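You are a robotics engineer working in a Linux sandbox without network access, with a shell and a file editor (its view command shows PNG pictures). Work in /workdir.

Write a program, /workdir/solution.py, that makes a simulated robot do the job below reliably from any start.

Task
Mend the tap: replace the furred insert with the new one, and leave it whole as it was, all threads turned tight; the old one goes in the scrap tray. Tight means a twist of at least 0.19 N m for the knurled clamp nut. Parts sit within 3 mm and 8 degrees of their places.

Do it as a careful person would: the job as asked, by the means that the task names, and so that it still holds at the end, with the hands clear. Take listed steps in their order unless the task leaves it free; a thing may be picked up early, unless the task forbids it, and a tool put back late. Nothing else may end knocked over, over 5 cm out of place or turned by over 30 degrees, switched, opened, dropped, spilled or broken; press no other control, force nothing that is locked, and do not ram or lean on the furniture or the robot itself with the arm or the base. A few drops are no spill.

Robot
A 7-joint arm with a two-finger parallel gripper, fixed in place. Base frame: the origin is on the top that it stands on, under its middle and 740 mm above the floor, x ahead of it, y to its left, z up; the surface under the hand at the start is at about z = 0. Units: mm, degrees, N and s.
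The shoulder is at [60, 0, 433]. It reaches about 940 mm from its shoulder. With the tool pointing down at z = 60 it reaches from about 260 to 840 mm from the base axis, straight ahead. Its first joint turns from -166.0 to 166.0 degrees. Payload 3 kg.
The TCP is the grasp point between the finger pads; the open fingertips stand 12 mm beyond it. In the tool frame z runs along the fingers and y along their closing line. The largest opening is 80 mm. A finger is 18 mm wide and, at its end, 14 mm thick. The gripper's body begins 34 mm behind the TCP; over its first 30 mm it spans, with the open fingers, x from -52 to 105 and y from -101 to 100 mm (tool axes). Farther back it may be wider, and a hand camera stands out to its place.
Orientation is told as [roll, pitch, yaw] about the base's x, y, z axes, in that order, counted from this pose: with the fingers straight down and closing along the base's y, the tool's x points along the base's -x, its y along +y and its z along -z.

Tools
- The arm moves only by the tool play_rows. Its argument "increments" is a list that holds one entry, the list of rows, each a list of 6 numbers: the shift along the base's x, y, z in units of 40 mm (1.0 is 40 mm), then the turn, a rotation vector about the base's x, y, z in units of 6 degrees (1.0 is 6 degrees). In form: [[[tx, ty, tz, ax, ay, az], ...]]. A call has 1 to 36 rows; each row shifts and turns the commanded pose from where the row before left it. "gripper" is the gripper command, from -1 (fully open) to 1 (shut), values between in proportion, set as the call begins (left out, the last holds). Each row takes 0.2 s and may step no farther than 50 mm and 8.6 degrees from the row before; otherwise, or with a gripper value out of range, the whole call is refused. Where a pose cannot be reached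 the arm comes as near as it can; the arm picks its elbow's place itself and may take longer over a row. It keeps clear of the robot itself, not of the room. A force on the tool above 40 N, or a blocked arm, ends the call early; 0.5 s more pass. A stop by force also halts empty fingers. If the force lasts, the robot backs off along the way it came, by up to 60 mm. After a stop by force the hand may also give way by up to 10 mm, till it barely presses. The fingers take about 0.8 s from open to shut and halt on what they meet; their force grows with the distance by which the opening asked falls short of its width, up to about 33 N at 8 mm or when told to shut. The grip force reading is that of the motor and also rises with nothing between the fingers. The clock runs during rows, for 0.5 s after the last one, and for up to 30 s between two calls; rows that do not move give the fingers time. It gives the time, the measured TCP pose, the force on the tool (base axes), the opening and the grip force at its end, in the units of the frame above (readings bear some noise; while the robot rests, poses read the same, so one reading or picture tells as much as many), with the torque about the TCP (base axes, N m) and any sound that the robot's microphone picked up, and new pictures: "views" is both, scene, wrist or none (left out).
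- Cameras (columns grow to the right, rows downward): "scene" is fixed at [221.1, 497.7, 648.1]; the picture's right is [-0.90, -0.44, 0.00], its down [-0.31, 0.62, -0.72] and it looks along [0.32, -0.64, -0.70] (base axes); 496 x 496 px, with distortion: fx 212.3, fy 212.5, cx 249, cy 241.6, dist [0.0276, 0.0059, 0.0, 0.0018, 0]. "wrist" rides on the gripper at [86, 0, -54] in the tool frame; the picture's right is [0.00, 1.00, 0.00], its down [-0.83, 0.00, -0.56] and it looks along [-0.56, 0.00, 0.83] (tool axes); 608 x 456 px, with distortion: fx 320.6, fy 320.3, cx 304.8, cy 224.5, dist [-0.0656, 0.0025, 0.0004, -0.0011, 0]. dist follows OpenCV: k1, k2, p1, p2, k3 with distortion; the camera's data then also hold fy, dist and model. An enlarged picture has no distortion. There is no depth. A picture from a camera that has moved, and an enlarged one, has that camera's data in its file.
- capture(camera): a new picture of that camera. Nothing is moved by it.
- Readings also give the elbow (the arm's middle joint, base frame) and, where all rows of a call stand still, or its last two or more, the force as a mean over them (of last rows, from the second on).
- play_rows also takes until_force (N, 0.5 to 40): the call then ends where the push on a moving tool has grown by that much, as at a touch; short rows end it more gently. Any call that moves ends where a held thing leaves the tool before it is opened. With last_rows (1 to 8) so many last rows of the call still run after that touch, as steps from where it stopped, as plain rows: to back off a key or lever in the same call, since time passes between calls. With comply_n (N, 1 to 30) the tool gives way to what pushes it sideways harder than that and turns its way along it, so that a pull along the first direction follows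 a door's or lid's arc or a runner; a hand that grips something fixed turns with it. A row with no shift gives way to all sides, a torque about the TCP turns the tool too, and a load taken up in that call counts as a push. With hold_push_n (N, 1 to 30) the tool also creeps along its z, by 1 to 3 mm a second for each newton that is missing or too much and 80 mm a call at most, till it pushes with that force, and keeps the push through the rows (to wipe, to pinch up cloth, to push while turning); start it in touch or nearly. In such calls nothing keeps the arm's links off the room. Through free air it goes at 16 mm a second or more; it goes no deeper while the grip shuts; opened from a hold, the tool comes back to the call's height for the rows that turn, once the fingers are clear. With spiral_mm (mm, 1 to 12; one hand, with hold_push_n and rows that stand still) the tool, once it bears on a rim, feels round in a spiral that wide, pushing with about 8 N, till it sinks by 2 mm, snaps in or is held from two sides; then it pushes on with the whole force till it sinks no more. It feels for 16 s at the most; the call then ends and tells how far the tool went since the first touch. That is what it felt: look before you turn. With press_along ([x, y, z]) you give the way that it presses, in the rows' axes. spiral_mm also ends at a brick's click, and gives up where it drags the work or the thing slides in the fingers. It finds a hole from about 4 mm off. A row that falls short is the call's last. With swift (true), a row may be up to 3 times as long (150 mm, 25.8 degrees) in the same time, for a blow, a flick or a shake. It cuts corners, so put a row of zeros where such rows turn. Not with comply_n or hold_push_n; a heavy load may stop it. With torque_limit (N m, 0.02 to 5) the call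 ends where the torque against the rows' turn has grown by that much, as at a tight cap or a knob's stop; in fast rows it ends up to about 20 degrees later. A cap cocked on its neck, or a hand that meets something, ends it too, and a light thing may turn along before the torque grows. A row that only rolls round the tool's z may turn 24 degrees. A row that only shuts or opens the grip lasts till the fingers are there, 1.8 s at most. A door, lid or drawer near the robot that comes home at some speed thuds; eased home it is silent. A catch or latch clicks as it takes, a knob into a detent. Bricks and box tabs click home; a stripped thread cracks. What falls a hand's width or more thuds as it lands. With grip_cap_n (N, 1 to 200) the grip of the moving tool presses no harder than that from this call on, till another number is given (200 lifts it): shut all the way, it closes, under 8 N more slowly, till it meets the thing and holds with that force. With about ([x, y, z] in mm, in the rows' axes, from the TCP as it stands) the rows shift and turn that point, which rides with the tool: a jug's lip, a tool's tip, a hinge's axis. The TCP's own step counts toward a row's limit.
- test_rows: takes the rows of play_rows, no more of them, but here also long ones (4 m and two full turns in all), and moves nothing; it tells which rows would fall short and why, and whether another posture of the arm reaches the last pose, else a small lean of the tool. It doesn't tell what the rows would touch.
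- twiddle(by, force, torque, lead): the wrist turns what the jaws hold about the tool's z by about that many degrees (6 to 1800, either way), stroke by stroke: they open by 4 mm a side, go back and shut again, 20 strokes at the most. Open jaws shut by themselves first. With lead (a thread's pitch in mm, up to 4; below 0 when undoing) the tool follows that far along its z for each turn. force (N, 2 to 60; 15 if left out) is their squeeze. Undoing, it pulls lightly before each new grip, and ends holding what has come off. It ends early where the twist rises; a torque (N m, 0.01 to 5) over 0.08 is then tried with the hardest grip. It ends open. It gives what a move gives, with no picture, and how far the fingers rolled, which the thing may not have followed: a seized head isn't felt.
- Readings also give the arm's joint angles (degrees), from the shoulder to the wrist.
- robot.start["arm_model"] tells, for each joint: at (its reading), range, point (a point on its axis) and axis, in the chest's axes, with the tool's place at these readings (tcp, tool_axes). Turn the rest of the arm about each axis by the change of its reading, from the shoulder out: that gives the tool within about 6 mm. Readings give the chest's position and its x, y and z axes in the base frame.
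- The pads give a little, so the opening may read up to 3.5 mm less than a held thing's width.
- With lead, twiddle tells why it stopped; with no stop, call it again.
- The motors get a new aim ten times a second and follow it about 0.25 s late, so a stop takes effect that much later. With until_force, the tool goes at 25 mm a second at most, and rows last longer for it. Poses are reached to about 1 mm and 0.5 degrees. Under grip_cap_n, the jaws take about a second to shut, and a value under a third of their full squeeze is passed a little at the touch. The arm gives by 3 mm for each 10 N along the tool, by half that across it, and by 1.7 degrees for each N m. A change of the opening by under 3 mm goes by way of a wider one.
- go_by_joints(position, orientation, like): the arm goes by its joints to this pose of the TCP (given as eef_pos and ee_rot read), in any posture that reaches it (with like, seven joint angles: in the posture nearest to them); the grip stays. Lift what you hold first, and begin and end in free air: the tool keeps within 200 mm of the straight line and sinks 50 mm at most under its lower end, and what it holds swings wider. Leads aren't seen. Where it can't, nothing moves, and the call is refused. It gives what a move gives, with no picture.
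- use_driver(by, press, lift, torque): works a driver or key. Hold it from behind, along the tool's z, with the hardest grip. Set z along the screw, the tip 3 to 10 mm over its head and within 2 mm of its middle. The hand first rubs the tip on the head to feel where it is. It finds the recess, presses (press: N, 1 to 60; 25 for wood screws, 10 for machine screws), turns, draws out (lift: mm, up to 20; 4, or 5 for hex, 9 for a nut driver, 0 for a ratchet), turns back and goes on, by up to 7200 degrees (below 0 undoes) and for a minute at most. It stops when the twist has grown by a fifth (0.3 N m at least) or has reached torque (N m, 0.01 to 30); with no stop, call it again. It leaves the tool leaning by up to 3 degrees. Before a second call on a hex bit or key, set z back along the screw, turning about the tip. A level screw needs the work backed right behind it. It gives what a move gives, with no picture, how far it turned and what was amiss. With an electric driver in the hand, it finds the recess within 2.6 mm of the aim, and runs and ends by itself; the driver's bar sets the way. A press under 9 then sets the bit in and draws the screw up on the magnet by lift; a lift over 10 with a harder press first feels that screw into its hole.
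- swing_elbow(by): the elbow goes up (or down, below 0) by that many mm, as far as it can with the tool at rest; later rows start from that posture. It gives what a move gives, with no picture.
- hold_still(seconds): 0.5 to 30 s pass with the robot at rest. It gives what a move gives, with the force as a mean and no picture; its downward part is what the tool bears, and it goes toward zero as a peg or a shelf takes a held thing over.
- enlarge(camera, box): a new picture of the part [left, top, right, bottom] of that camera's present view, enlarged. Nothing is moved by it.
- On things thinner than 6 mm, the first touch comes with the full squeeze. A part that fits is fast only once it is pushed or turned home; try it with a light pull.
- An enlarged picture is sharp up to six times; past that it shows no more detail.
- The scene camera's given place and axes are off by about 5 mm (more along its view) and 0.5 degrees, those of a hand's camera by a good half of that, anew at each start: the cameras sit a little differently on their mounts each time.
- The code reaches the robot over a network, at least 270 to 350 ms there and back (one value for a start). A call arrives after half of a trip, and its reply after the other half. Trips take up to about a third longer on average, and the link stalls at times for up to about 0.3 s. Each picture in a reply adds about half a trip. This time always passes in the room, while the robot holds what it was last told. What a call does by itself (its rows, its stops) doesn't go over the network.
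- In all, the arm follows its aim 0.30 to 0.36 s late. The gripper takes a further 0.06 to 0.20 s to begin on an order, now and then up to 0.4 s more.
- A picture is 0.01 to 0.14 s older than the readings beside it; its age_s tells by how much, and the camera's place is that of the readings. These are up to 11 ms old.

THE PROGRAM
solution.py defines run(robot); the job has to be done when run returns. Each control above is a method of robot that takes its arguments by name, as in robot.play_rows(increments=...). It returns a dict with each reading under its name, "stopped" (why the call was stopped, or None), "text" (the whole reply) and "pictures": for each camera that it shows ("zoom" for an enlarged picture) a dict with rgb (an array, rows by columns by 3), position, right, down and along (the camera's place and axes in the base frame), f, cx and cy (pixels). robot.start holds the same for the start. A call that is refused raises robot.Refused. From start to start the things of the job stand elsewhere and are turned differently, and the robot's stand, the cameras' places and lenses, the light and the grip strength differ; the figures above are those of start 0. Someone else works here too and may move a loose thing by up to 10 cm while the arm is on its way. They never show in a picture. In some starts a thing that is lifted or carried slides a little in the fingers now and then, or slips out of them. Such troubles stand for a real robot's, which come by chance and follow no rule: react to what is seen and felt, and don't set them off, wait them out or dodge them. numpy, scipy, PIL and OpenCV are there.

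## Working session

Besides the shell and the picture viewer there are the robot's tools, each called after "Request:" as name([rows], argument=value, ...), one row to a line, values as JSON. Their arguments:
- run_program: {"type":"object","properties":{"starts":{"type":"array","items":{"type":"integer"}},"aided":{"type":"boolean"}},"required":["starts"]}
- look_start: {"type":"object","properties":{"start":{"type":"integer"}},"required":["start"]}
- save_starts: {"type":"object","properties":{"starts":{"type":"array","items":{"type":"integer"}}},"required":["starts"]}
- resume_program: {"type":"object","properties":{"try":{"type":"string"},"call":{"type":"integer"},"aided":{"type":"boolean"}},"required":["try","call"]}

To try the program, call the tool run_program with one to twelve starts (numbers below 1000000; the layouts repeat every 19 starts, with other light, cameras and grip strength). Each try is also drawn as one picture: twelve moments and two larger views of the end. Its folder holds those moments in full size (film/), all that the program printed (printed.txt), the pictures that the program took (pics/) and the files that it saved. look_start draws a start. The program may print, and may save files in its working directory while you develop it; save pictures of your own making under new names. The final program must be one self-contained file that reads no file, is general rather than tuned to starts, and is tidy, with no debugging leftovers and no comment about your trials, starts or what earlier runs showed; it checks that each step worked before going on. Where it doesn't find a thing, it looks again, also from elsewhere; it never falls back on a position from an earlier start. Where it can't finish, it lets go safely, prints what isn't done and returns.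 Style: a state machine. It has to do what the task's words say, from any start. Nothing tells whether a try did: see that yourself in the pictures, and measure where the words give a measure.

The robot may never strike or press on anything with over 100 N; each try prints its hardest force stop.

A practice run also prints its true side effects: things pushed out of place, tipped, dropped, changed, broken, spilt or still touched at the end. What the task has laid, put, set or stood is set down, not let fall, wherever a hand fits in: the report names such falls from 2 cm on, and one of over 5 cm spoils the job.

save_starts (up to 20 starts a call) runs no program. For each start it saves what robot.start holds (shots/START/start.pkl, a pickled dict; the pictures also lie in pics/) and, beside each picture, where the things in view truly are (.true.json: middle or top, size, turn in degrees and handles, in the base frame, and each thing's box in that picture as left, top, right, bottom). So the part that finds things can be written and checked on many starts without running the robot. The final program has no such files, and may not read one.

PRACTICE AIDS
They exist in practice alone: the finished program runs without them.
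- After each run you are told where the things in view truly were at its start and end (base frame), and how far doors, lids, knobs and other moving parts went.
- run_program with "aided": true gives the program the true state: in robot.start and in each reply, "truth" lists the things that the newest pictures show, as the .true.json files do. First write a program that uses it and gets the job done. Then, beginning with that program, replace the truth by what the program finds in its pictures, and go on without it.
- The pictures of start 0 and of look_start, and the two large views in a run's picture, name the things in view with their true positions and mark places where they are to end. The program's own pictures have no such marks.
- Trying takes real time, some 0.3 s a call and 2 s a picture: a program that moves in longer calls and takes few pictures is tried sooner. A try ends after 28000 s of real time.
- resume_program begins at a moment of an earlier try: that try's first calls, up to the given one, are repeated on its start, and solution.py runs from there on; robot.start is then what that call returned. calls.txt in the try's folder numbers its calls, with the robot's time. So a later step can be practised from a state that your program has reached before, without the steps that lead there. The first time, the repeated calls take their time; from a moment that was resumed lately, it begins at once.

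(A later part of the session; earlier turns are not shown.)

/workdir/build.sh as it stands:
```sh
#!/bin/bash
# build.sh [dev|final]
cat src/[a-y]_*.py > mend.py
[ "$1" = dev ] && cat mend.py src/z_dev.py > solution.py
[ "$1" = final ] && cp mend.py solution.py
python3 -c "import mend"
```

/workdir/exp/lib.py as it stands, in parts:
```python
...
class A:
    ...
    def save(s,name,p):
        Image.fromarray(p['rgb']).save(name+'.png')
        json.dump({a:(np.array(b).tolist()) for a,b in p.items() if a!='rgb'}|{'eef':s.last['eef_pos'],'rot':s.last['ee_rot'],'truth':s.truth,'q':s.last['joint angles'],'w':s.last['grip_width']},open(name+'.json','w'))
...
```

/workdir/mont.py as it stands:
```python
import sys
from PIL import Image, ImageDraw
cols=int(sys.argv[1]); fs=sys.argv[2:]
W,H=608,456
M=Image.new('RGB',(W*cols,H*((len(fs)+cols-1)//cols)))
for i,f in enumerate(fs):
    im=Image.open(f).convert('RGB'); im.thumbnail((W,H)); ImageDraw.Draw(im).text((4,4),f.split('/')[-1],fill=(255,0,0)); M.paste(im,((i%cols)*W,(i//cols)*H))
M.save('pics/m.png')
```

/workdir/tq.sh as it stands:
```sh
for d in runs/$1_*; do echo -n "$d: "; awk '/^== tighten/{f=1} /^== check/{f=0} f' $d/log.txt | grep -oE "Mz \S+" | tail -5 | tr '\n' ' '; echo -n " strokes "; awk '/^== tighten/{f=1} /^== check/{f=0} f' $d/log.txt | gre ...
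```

View /workdir/runs/059_start412/film.png

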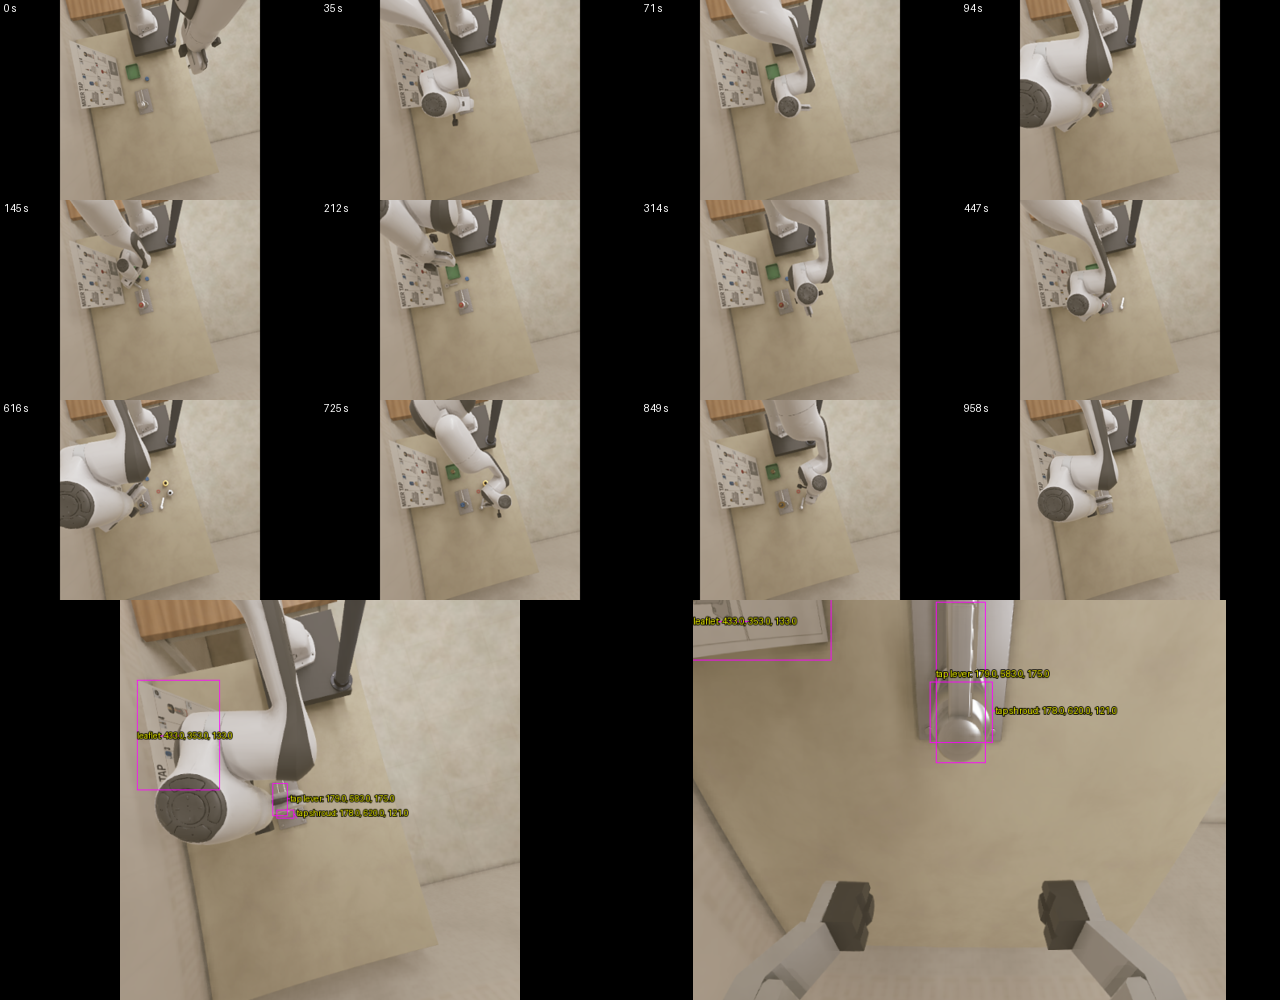

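```bash
cd /workdir; ls runs/059_start422 runs/059_start422/film; ls runs/059_start422/pics | tail -5; sed -n '1,3p;200,235p' runs/059_start422/calls.txt | cut -c1-200; grep -n "40 N" runs/059_start422/calls.txt | cut -c1-250
```

```text
runs/059_start422:
calls.txt
film
film.png
pics
printed.txt
solution.py

runs/059_start422/film:
00_0s.png
01_25s.png
02_59s.png
03_88s.png
04_118s.png
05_152s.png
06_207s.png
07_261s.png
08_323s.png
09_402s.png
10_507s.png
11_598s.png
323_zoom.png
331_wrist.json
331_wrist.png
337_zoom.json
337_zoom.png
1 1.4 s play_rows
2 3.6 s play_rows
3 4.1 s capture
200 402.2 s play_rows
201 410.0 s play_rows
202 413.8 s play_rows
203 415.2 s play_rows
204 419.0 s play_rows
205 420.6 s play_rows
206 422.5 s play_rows
207 426.1 s play_rows
208 427.5 s play_rows
209 431.1 s play_rows
210 432.6 s play_rows
211 434.4 s play_rows
212 438.0 s play_rows
213 439.4 s play_rows
214 442.9 s play_rows
215 444.5 s play_rows
216 446.4 s play_rows
217 455.0 s play_rows
218 456.4 s play_rows
219 460.1 s play_rows
220 461.6 s play_rows
221 463.3 s play_rows
222 465.2 s play_rows
223 467.1 s play_rows
224 468.6 s play_rows
225 470.2 s play_rows
226 471.8 s play_rows
227 473.4 s play_rows
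228 475.0 s play_rows
229 476.6 s play_rows
230 478.1 s play_rows
231 479.7 s play_rows
232 481.1 s play_rows
233 482.9 s play_rows
234 484.6 s play_rows
235 486.3 s play_rows
```

```bash
cd /workdir; python3 - <<'E'
from PIL import Image
import glob, numpy as np
best=[]
for f in sorted(glob.glob('runs/059_start412/pics/*.png')):
    a=np.array(Image.open(f).convert('RGB')).astype(float); g=((a[...,1]>a[...,0]*1.08)&(a[...,1]>a[...,2]*1.15)).mean(); best.append((g,f))
f=max(best)[1]; print(f)
a=Image.open(f).convert('RGB'); b=Image.open(glob.glob('runs/059_start412/film/10_*')[0]).convert('RGB').crop((130,130,250,250)).resize((456,456),Image.LANCZOS)
m=Image.new('RGB',(a.width+456,max(456,a.height))); m.paste(a,(0,0)); m.paste(b,(a.width,0)); m.save('pics/m.png')
E
cp solution.py final_059.py; ./build.sh dev
```

```text
runs/059_start412/pics/358_zoom.png
```

View /workdir/pics/m.png

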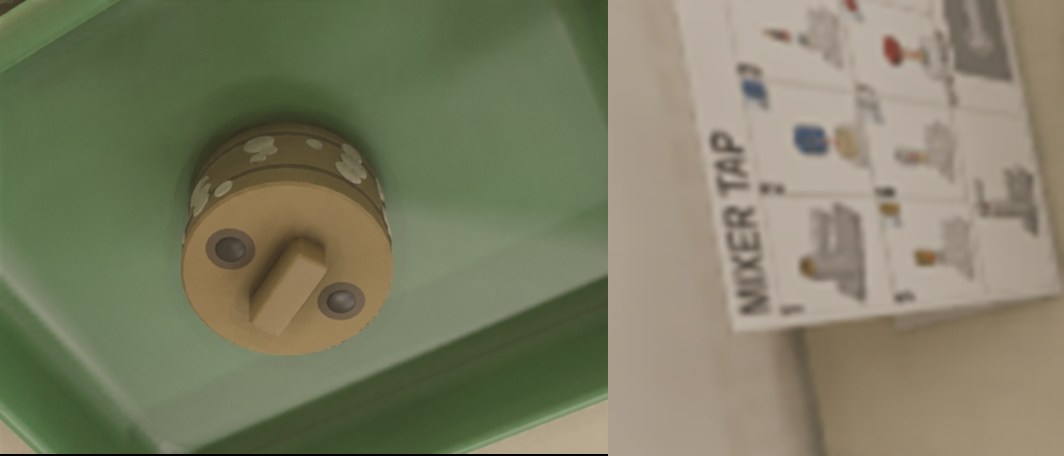

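Request:
run_program(starts=[417,422,424,425,426,427,428,429,430,431,432,434])

```text
start 417: the program ran to its end; ended at 807 s after 386 calls; force stops 0; side effects: none; picture: runs/060_start417/film.png
truly, at the start (base frame, mm): new insert middle [311.0, 120.0, 14.0], turned 28.0 degrees; tap shroud middle [570.0, -78.0, 121.0], turned 180.0 degrees; heat stop ring middle [570.0, -78.0, 160.0], turned -180.0 degrees; tap lever middle [533.0, -78.0, 176.0], turned 180.0 degrees; scrap tray top [260.0, -108.0, 4.0], turned 180.0 degrees; leaflet middle [199.0, -334.0, 133.0], turned -169.0 degrees
truly, at the end (base frame, mm): tap shroud middle [570.0, -78.0, 121.0], turned 180.0 degrees; tap lever middle [533.0, -78.0, 175.0], turned -180.0 degrees; furred insert middle [259.0, -115.0, 18.0], turned 15.0 degrees; scrap tray top [260.0, -108.0, 4.0], turned -180.0 degrees
Setback: the furred insert slipped from the fingers
Setback: the hand met something on its way to the furred insert
Setback: the lever slipped from the fingers
end 806.8 calls 386 left 0

start 422: the program ran to its end; ended at 641 s after 313 calls; force stops 0; side effects: none; picture: runs/060_start422/film.png
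truly, at the start (base frame, mm): new insert middle [332.0, -108.0, 14.0], turned -124.0 degrees; tap shroud middle [419.0, -458.0, 121.0], turned 135.0 degrees; tap lever middle [393.0, -432.0, 176.0], turned 135.0 degrees; scrap tray top [419.0, -254.0, 4.0], turned 82.0 degrees
truly, at the end (base frame, mm): tap shroud middle [419.0, -459.0, 121.0], turned 135.0 degrees; heat stop ring middle [418.0, -458.0, 161.0], turned 135.0 degrees; tap lever middle [392.0, -432.0, 175.0], turned 135.0 degrees; furred insert middle [418.0, -254.0, 18.0], turned 105.0 degrees; scrap tray top [419.0, -254.0, 4.0], turned 82.0 degrees; scrap tray middle [419.0, -254.0, 13.0], turned 82.0 degrees
end 640.5 calls 313 left 0

start 424: the program ran to its end; ended at 688 s after 329 calls; force stops 0; side effects: none; picture: runs/060_start424/film.png
truly, at the start (base frame, mm): new insert middle [431.0, -175.0, 14.0], turned 51.0 degrees; tap shroud middle [454.0, -423.0, 121.0], turned 135.0 degrees; heat stop ring middle [454.0, -423.0, 160.0], turned 135.0 degrees; tap lever middle [428.0, -397.0, 176.0], turned 135.0 degrees; scrap tray top [214.0, -225.0, 4.0], turned 135.0 degrees; leaflet middle [85.0, -428.0, 133.0], turned 154.0 degrees; scrap tray middle [214.0, -225.0, 13.0], turned 135.0 degrees
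truly, at the end (base frame, mm): tap shroud middle [454.0, -423.0, 121.0], turned -39.0 degrees; heat stop ring middle [453.0, -423.0, 161.0], turned 135.0 degrees; tap lever middle [428.0, -397.0, 175.0], turned 136.0 degrees; furred insert middle [213.0, -225.0, 18.0], turned 150.0 degrees; scrap tray top [214.0, -225.0, 4.0], turned 135.0 degrees; leaflet middle [85.0, -428.0, 133.0], turned 154.0 degrees
end 688.0 calls 329 left 0

start 425: the program ran to its end; ended at 652 s after 296 calls; force stops 0; side effects: none; picture: runs/060_start425/film.png
truly, at the start (base frame, mm): new insert middle [343.0, 496.0, 14.0], turned -122.0 degrees; tap shroud middle [423.0, 383.0, 121.0], turned -135.0 degrees; heat stop ring middle [423.0, 383.0, 160.0], turned -135.0 degrees; tap lever middle [397.0, 357.0, 176.0], turned -135.0 degrees; scrap tray top [225.0, 143.0, 4.0], turned -135.0 degrees; leaflet middle [454.0, -43.0, 133.0], turned -140.0 degrees
truly, at the end (base frame, mm): tap shroud middle [423.0, 383.0, 121.0], turned -135.0 degrees; heat stop ring middle [424.0, 382.0, 160.0], turned -132.0 degrees; tap lever middle [397.0, 357.0, 176.0], turned -135.0 degrees; furred insert middle [237.0, 154.0, 18.0], turned -45.0 degrees; scrap tray top [225.0, 143.0, 4.0], turned -135.0 degrees
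end 652.1 calls 296 left 0

start 426: the program ran to its end; ended at 701 s after 327 calls; force stops 0; side effects: none; picture: runs/060_start426/film.png
truly, at the start (base frame, mm): new insert middle [244.0, 434.0, 14.0], turned 134.0 degrees; tap shroud middle [278.0, 620.0, 121.0], turned -90.0 degrees; tap lever middle [278.0, 583.0, 176.0], turned -90.0 degrees; scrap tray top [308.0, 310.0, 4.0], turned -90.0 degrees; leaflet middle [546.0, 257.0, 133.0], turned -110.0 degrees; scrap tray middle [308.0, 310.0, 13.0], turned -90.0 degrees
truly, at the end (base frame, mm): tap shroud middle [278.0, 621.0, 121.0], turned 151.0 degrees; heat stop ring middle [278.0, 621.0, 161.0], turned -94.0 degrees; tap lever middle [278.0, 584.0, 175.0], turned -89.0 degrees; furred insert middle [306.0, 310.0, 18.0], turned 177.0 degrees; scrap tray top [308.0, 310.0, 4.0], turned -90.0 degrees
Setback: the shroud slipped from the fingers
end 700.9 calls 327 left 0

start 427: the program ran to its end; ended at 606 s after 295 calls; force stops 0; side effects: none; picture: runs/060_start427/film.png
truly, at the start (base frame, mm): new insert middle [581.0, 458.0, 14.0], turned 153.0 degrees; tap shroud middle [284.0, 395.0, 121.0], turned 45.0 degrees; heat stop ring middle [284.0, 394.0, 160.0], turned 45.0 degrees; tap lever middle [310.0, 421.0, 176.0], turned 45.0 degrees; scrap tray top [482.0, 635.0, 4.0], turned 45.0 degrees
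truly, at the end (base frame, mm): tap shroud middle [284.0, 395.0, 121.0], turned 45.0 degrees; heat stop ring middle [285.0, 394.0, 161.0], turned 46.0 degrees; tap lever middle [310.0, 420.0, 175.0], turned 45.0 degrees; furred insert middle [490.0, 640.0, 18.0], turned 43.0 degrees; scrap tray top [482.0, 635.0, 4.0], turned 45.0 degrees; leaflet middle [194.0, 684.0, 133.0], turned 59.0 degrees
end 606.0 calls 295 left 0

start 428: the program ran to its end; ended at 575 s after 285 calls; force stops 0; side effects: none; picture: runs/060_start428/film.png
truly, at the start (base frame, mm): new insert middle [512.0, 261.0, 14.0], turned -48.0 degrees; tap shroud middle [635.0, 171.0, 121.0], turned -135.0 degrees; heat stop ring middle [635.0, 171.0, 160.0], turned -135.0 degrees; tap lever middle [609.0, 145.0, 176.0], turned -135.0 degrees; scrap tray top [437.0, -69.0, 4.0], turned -135.0 degrees; scrap tray middle [437.0, -69.0, 13.0], turned -135.0 degrees
truly, at the end (base frame, mm): tap shroud middle [635.0, 171.0, 121.0], turned -135.0 degrees; tap lever middle [610.0, 144.0, 175.0], turned -133.0 degrees; furred insert middle [437.0, -68.0, 18.0], turned 150.0 degrees; scrap tray top [437.0, -69.0, 4.0], turned -135.0 degrees; leaflet middle [662.0, -193.0, 133.0], turned -121.0 degrees
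end 575.2 calls 285 left 0

start 429: the program ran to its end; ended at 643 s after 312 calls; force stops 0; side effects: none; picture: runs/060_start429/film.png
truly, at the start (base frame, mm): new insert middle [312.0, 557.0, 14.0], turned 147.0 degrees; tap shroud middle [143.0, 465.0, 121.0], turned 45.0 degrees; heat stop ring middle [143.0, 465.0, 160.0], turned 45.0 degrees; tap lever middle [169.0, 491.0, 176.0], turned 45.0 degrees; scrap tray top [341.0, 706.0, 4.0], turned 45.0 degrees; leaflet middle [105.0, 719.0, 133.0], turned 45.0 degrees
truly, at the end (base frame, mm): tap shroud middle [143.0, 466.0, 121.0], turned 45.0 degrees; heat stop ring middle [144.0, 465.0, 160.0], turned 43.0 degrees; tap lever middle [169.0, 492.0, 176.0], turned 46.0 degrees; furred insert middle [341.0, 706.0, 18.0], turned 45.0 degrees; scrap tray top [341.0, 706.0, 4.0], turned 45.0 degrees; leaflet middle [105.0, 719.0, 133.0], turned 45.0 degrees
Setback: the lever slipped from the fingers
end 643.1 calls 312 left 0

start 430: the program ran to its end; ended at 567 s after 282 calls; force stops 0; side effects: none; picture: runs/060_start430/film.png
truly, at the start (base frame, mm): new insert middle [352.0, -295.0, 14.0], turned 79.0 degrees; tap shroud middle [419.0, -458.0, 121.0], turned 135.0 degrees; heat stop ring middle [419.0, -458.0, 160.0], turned 135.0 degrees; tap lever middle [392.0, -432.0, 176.0], turned 135.0 degrees; scrap tray top [178.0, -260.0, 4.0], turned 135.0 degrees; leaflet middle [-41.0, -384.0, 133.0], turned 149.0 degrees; scrap tray middle [178.0, -260.0, 13.0], turned 135.0 degrees
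truly, at the end (base frame, mm): tap shroud middle [418.0, -458.0, 121.0], turned 134.0 degrees; heat stop ring middle [419.0, -458.0, 160.0], turned 135.0 degrees; tap lever middle [392.0, -432.0, 176.0], turned 136.0 degrees; furred insert middle [179.0, -259.0, 18.0], turned 44.0 degrees; scrap tray top [178.0, -260.0, 4.0], turned 135.0 degrees
end 567.2 calls 282 left 0

start 431: the program ran to its end; ended at 638 s after 287 calls; force stops 0; side effects: none; picture: runs/060_start431/film.png
truly, at the start (base frame, mm): new insert middle [103.0, 402.0, 14.0], turned 95.0 degrees; tap shroud middle [178.0, 620.0, 121.0], turned -90.0 degrees; heat stop ring middle [178.0, 620.0, 160.0], turned -90.0 degrees; tap lever middle [178.0, 583.0, 176.0], turned -90.0 degrees; scrap tray top [208.0, 310.0, 4.0], turned -90.0 degrees; scrap tray middle [208.0, 310.0, 13.0], turned -90.0 degrees; leaflet middle [433.0, 353.0, 133.0], turned -92.0 degrees
truly, at the end (base frame, mm): tap shroud middle [178.0, 620.0, 121.0], turned -90.0 degrees; tap lever middle [178.0, 584.0, 175.0], turned -90.0 degrees; furred insert middle [206.0, 310.0, 18.0], turned 149.0 degrees; scrap tray top [208.0, 310.0, 4.0], turned -90.0 degrees; leaflet middle [433.0, 353.0, 133.0], turned -92.0 degrees
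end 638.0 calls 287 left 0

start 432: the program ran to its end; ended at 661 s after 308 calls; force stops 0; side effects: none; picture: runs/060_start432/film.png
truly, at the start (base frame, mm): new insert middle [587.0, 35.0, 14.0], turned 165.0 degrees; tap shroud middle [480.0, 178.0, 121.0], turned 0.0 degrees; heat stop ring middle [480.0, 178.0, 160.0], turned 0.0 degrees; tap lever middle [517.0, 178.0, 176.0], turned 0.0 degrees; scrap tray top [790.0, 208.0, 4.0], turned 0.0 degrees
truly, at the end (base frame, mm): tap shroud middle [481.0, 178.0, 121.0], turned 1.0 degrees; heat stop ring middle [480.0, 177.0, 161.0], turned -4.0 degrees; tap lever middle [517.0, 178.0, 175.0], turned -1.0 degrees; furred insert middle [790.0, 206.0, 18.0], turned 0.0 degrees; scrap tray top [790.0, 208.0, 4.0], turned 0.0 degrees
Setback: the shroud slipped from the fingers
end 660.4 calls 308 left 0

start 434: the program ran to its end; ended at 722 s after 332 calls; force stops 0; side effects: none; picture: runs/060_start434/film.png
truly, at the start (base frame, mm): new insert middle [87.0, -455.0, 14.0], turned 22.0 degrees; tap shroud middle [72.0, -620.0, 121.0], turned 90.0 degrees; heat stop ring middle [72.0, -620.0, 160.0], turned 90.0 degrees; tap lever middle [72.0, -583.0, 176.0], turned 90.0 degrees; scrap tray top [42.0, -310.0, 4.0], turned 90.0 degrees; leaflet middle [-185.0, -433.0, 133.0], turned 95.0 degrees
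truly, at the end (base frame, mm): tap shroud middle [72.0, -621.0, 121.0], turned 90.0 degrees; heat stop ring middle [71.0, -620.0, 161.0], turned 91.0 degrees; tap lever middle [71.0, -583.0, 175.0], turned 91.0 degrees; furred insert middle [40.0, -311.0, 18.0], turned 105.0 degrees; scrap tray top [42.0, -310.0, 4.0], turned 90.0 degrees; leaflet middle [-185.0, -433.0, 133.0], turned 95.0 degrees
Setback: the cartridge slipped from the fingers
end 722.0 calls 332 left 0
```

```bash
cd /workdir; bash tq.sh 060; grep -E "^==.*shroud|locate.* shroud|identify" runs/060_start424/log.txt | cut -c1-150; python3 mont.py 4 $(ls runs/060_start424/*ring*z.png | head -4) $(ls runs/060_start424/*shroud*z.png | head -8)
```

```text
runs/060_start417: Mz 0.15 Mz 0.19 Mz 0.35 Mz 0.34 Mz 0.03  strokes 5
runs/060_start422: Mz 0.12 Mz 0.1 Mz 0.29 Mz 0.37 Mz -0.02  strokes 6
runs/060_start424: Mz 0.22 Mz 0.24 Mz 0.39 Mz 0.39 Mz -0.01  strokes 7
runs/060_start425: Mz 0.13 Mz 0.08 Mz 0.31 Mz 0.49 Mz -0.01  strokes 5
runs/060_start426: Mz -0.29 Mz 0.36 Mz 0.51 Mz 0.47 Mz -0.04  strokes 6
runs/060_start427: Mz 0.27 Mz 0.31 Mz 0.28 Mz 0.28 Mz 0.03  strokes 5
runs/060_start428: Mz 0.23 Mz 0.26 Mz 0.3 Mz 0.37 Mz 0.02  strokes 5
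runs/060_start429: Mz 0.23 Mz 0.07 Mz 0.42 Mz 0.62 Mz -0.01  strokes 5
runs/060_start430: Mz 0.19 Mz 0.17 Mz 0.36 Mz 0.35 Mz -0.02  strokes 5
runs/060_start431: Mz 0.21 Mz 0.32 Mz 0.31 Mz 0.35 Mz 0.01  strokes 5
runs/060_start432: Mz 0.22 Mz 0.25 Mz 0.34 Mz 0.33 Mz 0.02  strokes 6
runs/060_start434: Mz 0.13 Mz 0.26 Mz 0.32 Mz 0.35 Mz 0.01  strokes 5
== look shroud tries 0
    locate shroud guess (453.9 -422.9 88.0 y135.1 t0.0) -> (454.7 -422.2 88.0 y135.1 t0.0) [0.74, 0.11, 0.74] 
== grasp shroud tries 0
== lift shroud tries 0
== park shroud tries 0
== check shroud tries 0
    locate shroud guess (593.9 -433.6 0.0 y-173.9 t0.0) -> (593.6 -433.1 0.0 y-173.9 t0.0) [0.94, 0.93] 
== look shroud tries 0
    locate shroud guess (593.6 -433.1 0.0 y-173.9 t0.0) -> None [0.07, 0.03, 0.0] 
== search shroud tries 0
    identify shroud guess (601.2 -494.7 0.0 y0.0 t0.0) -> (601.4 -495.0 0.0 y-0.0 t0.0) [0.89, 0.89, 0.43, 0.36, 0.16, 0.13] 
== grasp shroud tries 0
== lift shroud tries 0
== fit shroud tries 0
    locate_held shroud guess (453.0 -422.8 198.0 y134.8 t0.1) -> (453.2 -423.3 197.7 y134.8 t0.1) [0.97, 0.97, 0.28, 0.97] 
== check shroud tries 0
    locate shroud guess (454.0 -422.8 88.0 y135.3 t0.0) -> (453.6 -423.4 88.0 y135.3 t0.0) [0.79, 0.13, 0.79] 
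```

View /workdir/pics/m.png

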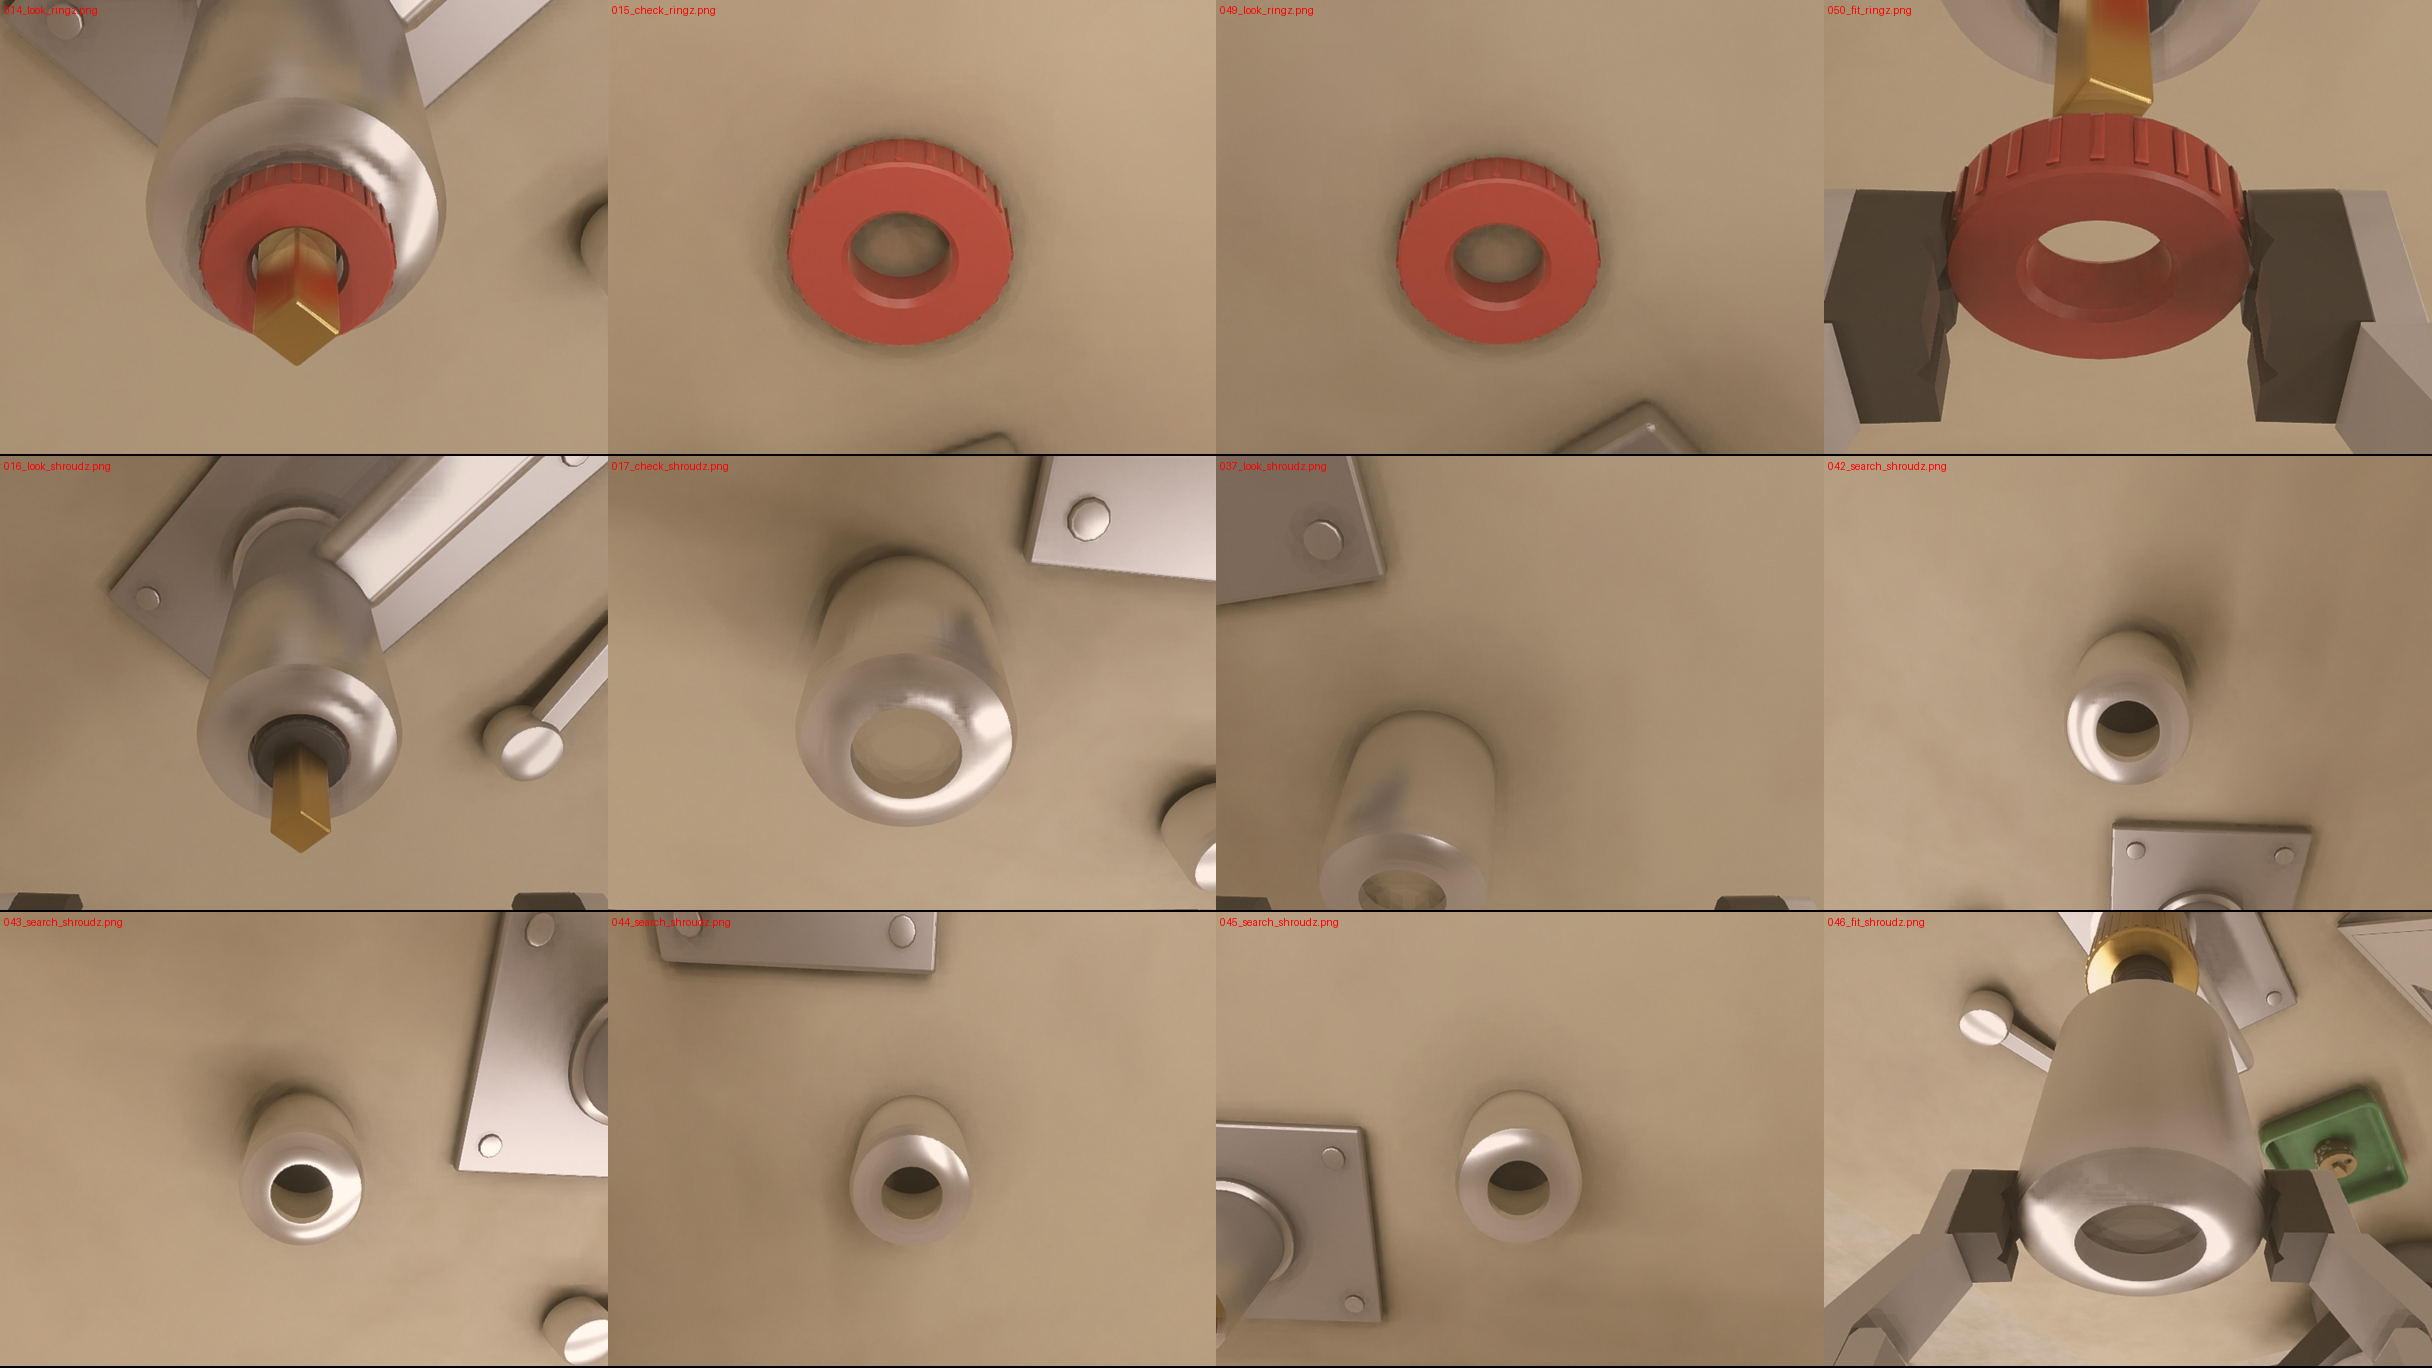

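```bash
cd /workdir; ./build.sh final; md5sum solution.py final_059.py; wc -l solution.py; grep -n "open(\|pickle\|truth\|imwrite\|\.save(" solution.py | head
```

```text
c4583524cddf676874bf6205f82db56b  solution.py
c4583524cddf676874bf6205f82db56b  final_059.py
1808 solution.py
1029:    def is_open(self, thing, placed):
```

Request:
run_program(starts=[435,436,437,438,439,440,441,442,443,444,445,446])

```text
start 435: the program ran to its end; ended at 596 s after 290 calls; force stops 0; side effects: none; picture: runs/061_start435/film.png
truly, at the start (base frame, mm): new insert middle [526.0, -332.0, 14.0], turned -122.0 degrees; tap shroud middle [454.0, -423.0, 121.0], turned 135.0 degrees; heat stop ring middle [454.0, -423.0, 160.0], turned 135.0 degrees; tap lever middle [428.0, -397.0, 176.0], turned 135.0 degrees; scrap tray top [380.0, -192.0, 4.0], turned 148.0 degrees; leaflet middle [48.0, -472.0, 133.0], turned 141.0 degrees
truly, at the end (base frame, mm): tap shroud middle [454.0, -423.0, 121.0], turned 136.0 degrees; tap lever middle [428.0, -398.0, 175.0], turned 136.0 degrees; furred insert middle [380.0, -192.0, 18.0], turned 166.0 degrees; scrap tray top [381.0, -192.0, 4.0], turned 148.0 degrees; scrap tray middle [381.0, -192.0, 13.0], turned 148.0 degrees

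start 436: the program ran to its end; ended at 644 s after 304 calls; force stops 0; side effects: none; picture: runs/061_start436/film.png
truly, at the start (base frame, mm): new insert middle [311.0, 120.0, 14.0], turned 28.0 degrees; tap shroud middle [570.0, -78.0, 121.0], turned -180.0 degrees; heat stop ring middle [570.0, -78.0, 160.0], turned -180.0 degrees; tap lever middle [533.0, -78.0, 176.0], turned 180.0 degrees; scrap tray top [260.0, -108.0, 4.0], turned -180.0 degrees; leaflet middle [199.0, -334.0, 133.0], turned -169.0 degrees
truly, at the end (base frame, mm): tap shroud middle [570.0, -78.0, 121.0], turned -180.0 degrees; heat stop ring middle [570.0, -79.0, 161.0], turned -179.0 degrees; tap lever middle [533.0, -79.0, 175.0], turned -180.0 degrees; furred insert middle [260.0, -115.0, 18.0], turned 45.0 degrees; scrap tray top [260.0, -108.0, 4.0], turned 180.0 degrees
Setback: the fingers did not close on the clamp nut

start 437: the program ran to its end; ended at 593 s after 281 calls; force stops 0; side effects: none; picture: runs/061_start437/film.png
truly, at the start (base frame, mm): new insert middle [592.0, 452.0, 14.0], turned -59.0 degrees; tap shroud middle [426.0, 253.0, 121.0], turned 45.0 degrees; tap lever middle [452.0, 279.0, 176.0], turned 45.0 degrees; scrap tray top [695.0, 272.0, 4.0], turned -80.0 degrees
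truly, at the end (base frame, mm): tap shroud middle [426.0, 253.0, 121.0], turned 45.0 degrees; heat stop ring middle [426.0, 253.0, 161.0], turned 42.0 degrees; tap lever middle [452.0, 279.0, 175.0], turned 44.0 degrees; furred insert middle [694.0, 272.0, 18.0], turned 15.0 degrees; scrap tray top [695.0, 272.0, 4.0], turned -80.0 degrees; leaflet middle [484.0, 585.0, 133.0], turned 37.0 degrees; scrap tray middle [695.0, 272.0, 13.0], turned -80.0 degrees

start 438: the program ran to its end; ended at 589 s after 289 calls; force stops 0; side effects: none; picture: runs/061_start438/film.png
truly, at the start (base frame, mm): new insert middle [435.0, -280.0, 14.0], turned 18.0 degrees; tap shroud middle [383.0, -493.0, 121.0], turned 135.0 degrees; tap lever middle [357.0, -467.0, 176.0], turned 135.0 degrees; scrap tray top [309.0, -179.0, 4.0], turned -122.0 degrees; scrap tray middle [309.0, -179.0, 13.0], turned -122.0 degrees
truly, at the end (base frame, mm): tap shroud middle [384.0, -494.0, 121.0], turned 136.0 degrees; tap lever middle [357.0, -468.0, 176.0], turned 135.0 degrees; furred insert middle [308.0, -178.0, 18.0], turned 150.0 degrees; scrap tray top [309.0, -179.0, 4.0], turned -122.0 degrees; leaflet middle [48.0, -539.0, 133.0], turned 126.0 degrees

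start 439: the program ran to its end; ended at 633 s after 305 calls; force stops 0; side effects: none; picture: runs/061_start439/film.png
truly, at the start (base frame, mm): new insert middle [335.0, 77.0, 14.0], turned -111.0 degrees; tap shroud middle [570.0, -78.0, 121.0], turned 180.0 degrees; tap lever middle [533.0, -78.0, 176.0], turned 180.0 degrees; scrap tray top [260.0, -108.0, 4.0], turned 180.0 degrees; leaflet middle [327.0, -308.0, 133.0], turned 177.0 degrees; scrap tray middle [260.0, -108.0, 13.0], turned 180.0 degrees
truly, at the end (base frame, mm): tap shroud middle [570.0, -78.0, 121.0], turned -180.0 degrees; tap lever middle [533.0, -78.0, 175.0], turned 180.0 degrees; furred insert middle [261.0, -115.0, 18.0], turned 60.0 degrees; scrap tray top [260.0, -108.0, 4.0], turned 180.0 degrees; leaflet middle [327.0, -308.0, 133.0], turned 177.0 degrees
Setback: the fingers did not close on the new insert

start 440: the program ran to its end; ended at 752 s after 357 calls; force stops 0; side effects: none; picture: runs/061_start440/film.png
truly, at the start (base frame, mm): new insert middle [653.0, 414.0, 14.0], turned 62.0 degrees; tap shroud middle [355.0, 324.0, 121.0], turned 45.0 degrees; heat stop ring middle [355.0, 324.0, 160.0], turned 45.0 degrees; tap lever middle [381.0, 350.0, 176.0], turned 45.0 degrees; scrap tray top [553.0, 564.0, 4.0], turned 45.0 degrees; leaflet middle [357.0, 695.0, 133.0], turned 63.0 degrees
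truly, at the end (base frame, mm): tap shroud middle [354.0, 325.0, 121.0], turned 45.0 degrees; heat stop ring middle [354.0, 325.0, 160.0], turned 45.0 degrees; tap lever middle [381.0, 351.0, 176.0], turned 44.0 degrees; furred insert middle [552.0, 567.0, 18.0], turned 60.0 degrees; scrap tray top [553.0, 564.0, 4.0], turned 45.0 degrees; leaflet middle [357.0, 695.0, 133.0], turned 63.0 degrees
Setback: the lever is not seen where it was put

start 441: the program ran to its end; ended at 548 s after 252 calls; force stops 0; side effects: none; picture: runs/061_start441/film.png
truly, at the start (base frame, mm): new insert middle [332.0, -108.0, 14.0], turned -124.0 degrees; tap shroud middle [419.0, -458.0, 121.0], turned 135.0 degrees; heat stop ring middle [419.0, -458.0, 160.0], turned 135.0 degrees; tap lever middle [393.0, -432.0, 176.0], turned 135.0 degrees; scrap tray top [419.0, -254.0, 4.0], turned 82.0 degrees; leaflet middle [-30.0, -387.0, 133.0], turned 132.0 degrees
truly, at the end (base frame, mm): new insert middle [332.0, -108.0, 14.0], turned -124.0 degrees; tap cartridge middle [419.0, -458.0, 146.0], turned 135.0 degrees; tap shroud middle [419.0, -458.0, 121.0], turned 135.0 degrees; heat stop ring middle [419.0, -458.0, 160.0], turned 135.0 degrees; tap lever middle [504.0, -427.0, 11.0], turned 130.0 degrees; scrap tray top [419.0, -254.0, 4.0], turned 82.0 degrees; scrap tray middle [419.0, -254.0, 13.0], turned 82.0 degrees
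Setback: the lever slipped from the fingers
Setback: the hand has no room at the lever
Setback: the hand has no room at the lever
Setback: the hand has no room at the lever
Setback: the hand has no room at the lever
Setback: the hand has no room at the lever
Setback: the hand has no room at the lever
Setback: the hand has no room at the lever
Setback: the hand has no room to push the lever
Setback: the hand has no room at the lever
Setback: the hand has no room to push the lever
Setback: the hand has no room at the lever
Not done: take off the lever; take off the heat stop ring; take off the shroud; take off the clamp nut; take off the cartridge; scrap the furred insert; fit the new insert; fit the cartridge; fit the clamp nut; fit the shroud; fit the heat stop ring; fit the lever

start 442: the program ran to its end; ended at 671 s after 315 calls; force stops 0; side effects: none; picture: runs/061_start442/film.png
truly, at the start (base frame, mm): new insert middle [71.0, 600.0, 14.0], turned 70.0 degrees; tap shroud middle [143.0, 536.0, 121.0], turned 45.0 degrees; tap lever middle [169.0, 562.0, 176.0], turned 45.0 degrees; scrap tray top [341.0, 776.0, 4.0], turned 45.0 degrees
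truly, at the end (base frame, mm): tap shroud middle [143.0, 536.0, 121.0], turned 45.0 degrees; heat stop ring middle [143.0, 536.0, 161.0], turned 45.0 degrees; tap lever middle [169.0, 562.0, 175.0], turned 45.0 degrees; furred insert middle [338.0, 770.0, 18.0], turned 0.0 degrees; scrap tray top [341.0, 777.0, 4.0], turned 45.0 degrees; leaflet middle [180.0, 902.0, 133.0], turned 51.0 degrees

start 443: the program ran to its end; ended at 597 s after 285 calls; force stops 0; side effects: none; picture: runs/061_start443/film.png
truly, at the start (base frame, mm): new insert middle [431.0, -175.0, 14.0], turned 51.0 degrees; tap shroud middle [454.0, -423.0, 121.0], turned 135.0 degrees; tap lever middle [428.0, -397.0, 176.0], turned 135.0 degrees; scrap tray top [214.0, -225.0, 4.0], turned 135.0 degrees; scrap tray middle [214.0, -225.0, 13.0], turned 135.0 degrees; leaflet middle [85.0, -428.0, 133.0], turned 154.0 degrees
truly, at the end (base frame, mm): tap shroud middle [454.0, -423.0, 121.0], turned 135.0 degrees; heat stop ring middle [454.0, -423.0, 161.0], turned 134.0 degrees; tap lever middle [428.0, -396.0, 175.0], turned 134.0 degrees; furred insert middle [213.0, -225.0, 18.0], turned 149.0 degrees; scrap tray top [214.0, -225.0, 4.0], turned 135.0 degrees; leaflet middle [85.0, -428.0, 133.0], turned 154.0 degrees

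start 444: the program ran to its end; ended at 614 s after 286 calls; force stops 0; side effects: none; picture: runs/061_start444/film.png
truly, at the start (base frame, mm): new insert middle [343.0, 496.0, 14.0], turned -122.0 degrees; tap shroud middle [423.0, 383.0, 121.0], turned -135.0 degrees; heat stop ring middle [423.0, 383.0, 160.0], turned -135.0 degrees; tap lever middle [397.0, 357.0, 176.0], turned -135.0 degrees; scrap tray top [225.0, 143.0, 4.0], turned -135.0 degrees
truly, at the end (base frame, mm): tap shroud middle [423.0, 384.0, 121.0], turned -135.0 degrees; tap lever middle [397.0, 357.0, 175.0], turned -135.0 degrees; furred insert middle [237.0, 152.0, 18.0], turned -45.0 degrees; scrap tray top [225.0, 143.0, 4.0], turned -135.0 degrees

start 445: the program ran to its end; ended at 671 s after 325 calls; force stops 0; side effects: none; picture: runs/061_start445/film.png
truly, at the start (base frame, mm): new insert middle [244.0, 434.0, 14.0], turned 134.0 degrees; tap shroud middle [278.0, 620.0, 121.0], turned -90.0 degrees; heat stop ring middle [278.0, 620.0, 160.0], turned -90.0 degrees; tap lever middle [278.0, 583.0, 176.0], turned -90.0 degrees; scrap tray top [308.0, 310.0, 4.0], turned -90.0 degrees; scrap tray middle [308.0, 310.0, 13.0], turned -90.0 degrees; leaflet middle [546.0, 257.0, 133.0], turned -110.0 degrees
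truly, at the end (base frame, mm): tap shroud middle [278.0, 621.0, 121.0], turned -89.0 degrees; heat stop ring middle [278.0, 620.0, 161.0], turned -89.0 degrees; tap lever middle [278.0, 583.0, 175.0], turned -90.0 degrees; furred insert middle [307.0, 310.0, 18.0], turned -60.0 degrees; scrap tray top [308.0, 310.0, 4.0], turned -90.0 degrees

start 446: the program ran to its end; ended at 652 s after 302 calls; force stops 0; side effects: none; picture: runs/061_start446/film.png
truly, at the start (base frame, mm): new insert middle [581.0, 458.0, 14.0], turned 153.0 degrees; tap shroud middle [284.0, 395.0, 121.0], turned 45.0 degrees; tap lever middle [310.0, 421.0, 176.0], turned 45.0 degrees; scrap tray top [482.0, 635.0, 4.0], turned 45.0 degrees
truly, at the end (base frame, mm): tap shroud middle [284.0, 395.0, 121.0], turned 45.0 degrees; heat stop ring middle [283.0, 394.0, 161.0], turned 45.0 degrees; tap lever middle [310.0, 420.0, 175.0], turned 45.0 degrees; furred insert middle [485.0, 633.0, 18.0], turned 45.0 degrees; scrap tray top [482.0, 635.0, 4.0], turned 45.0 degrees; leaflet middle [194.0, 684.0, 133.0], turned 59.0 degrees
```

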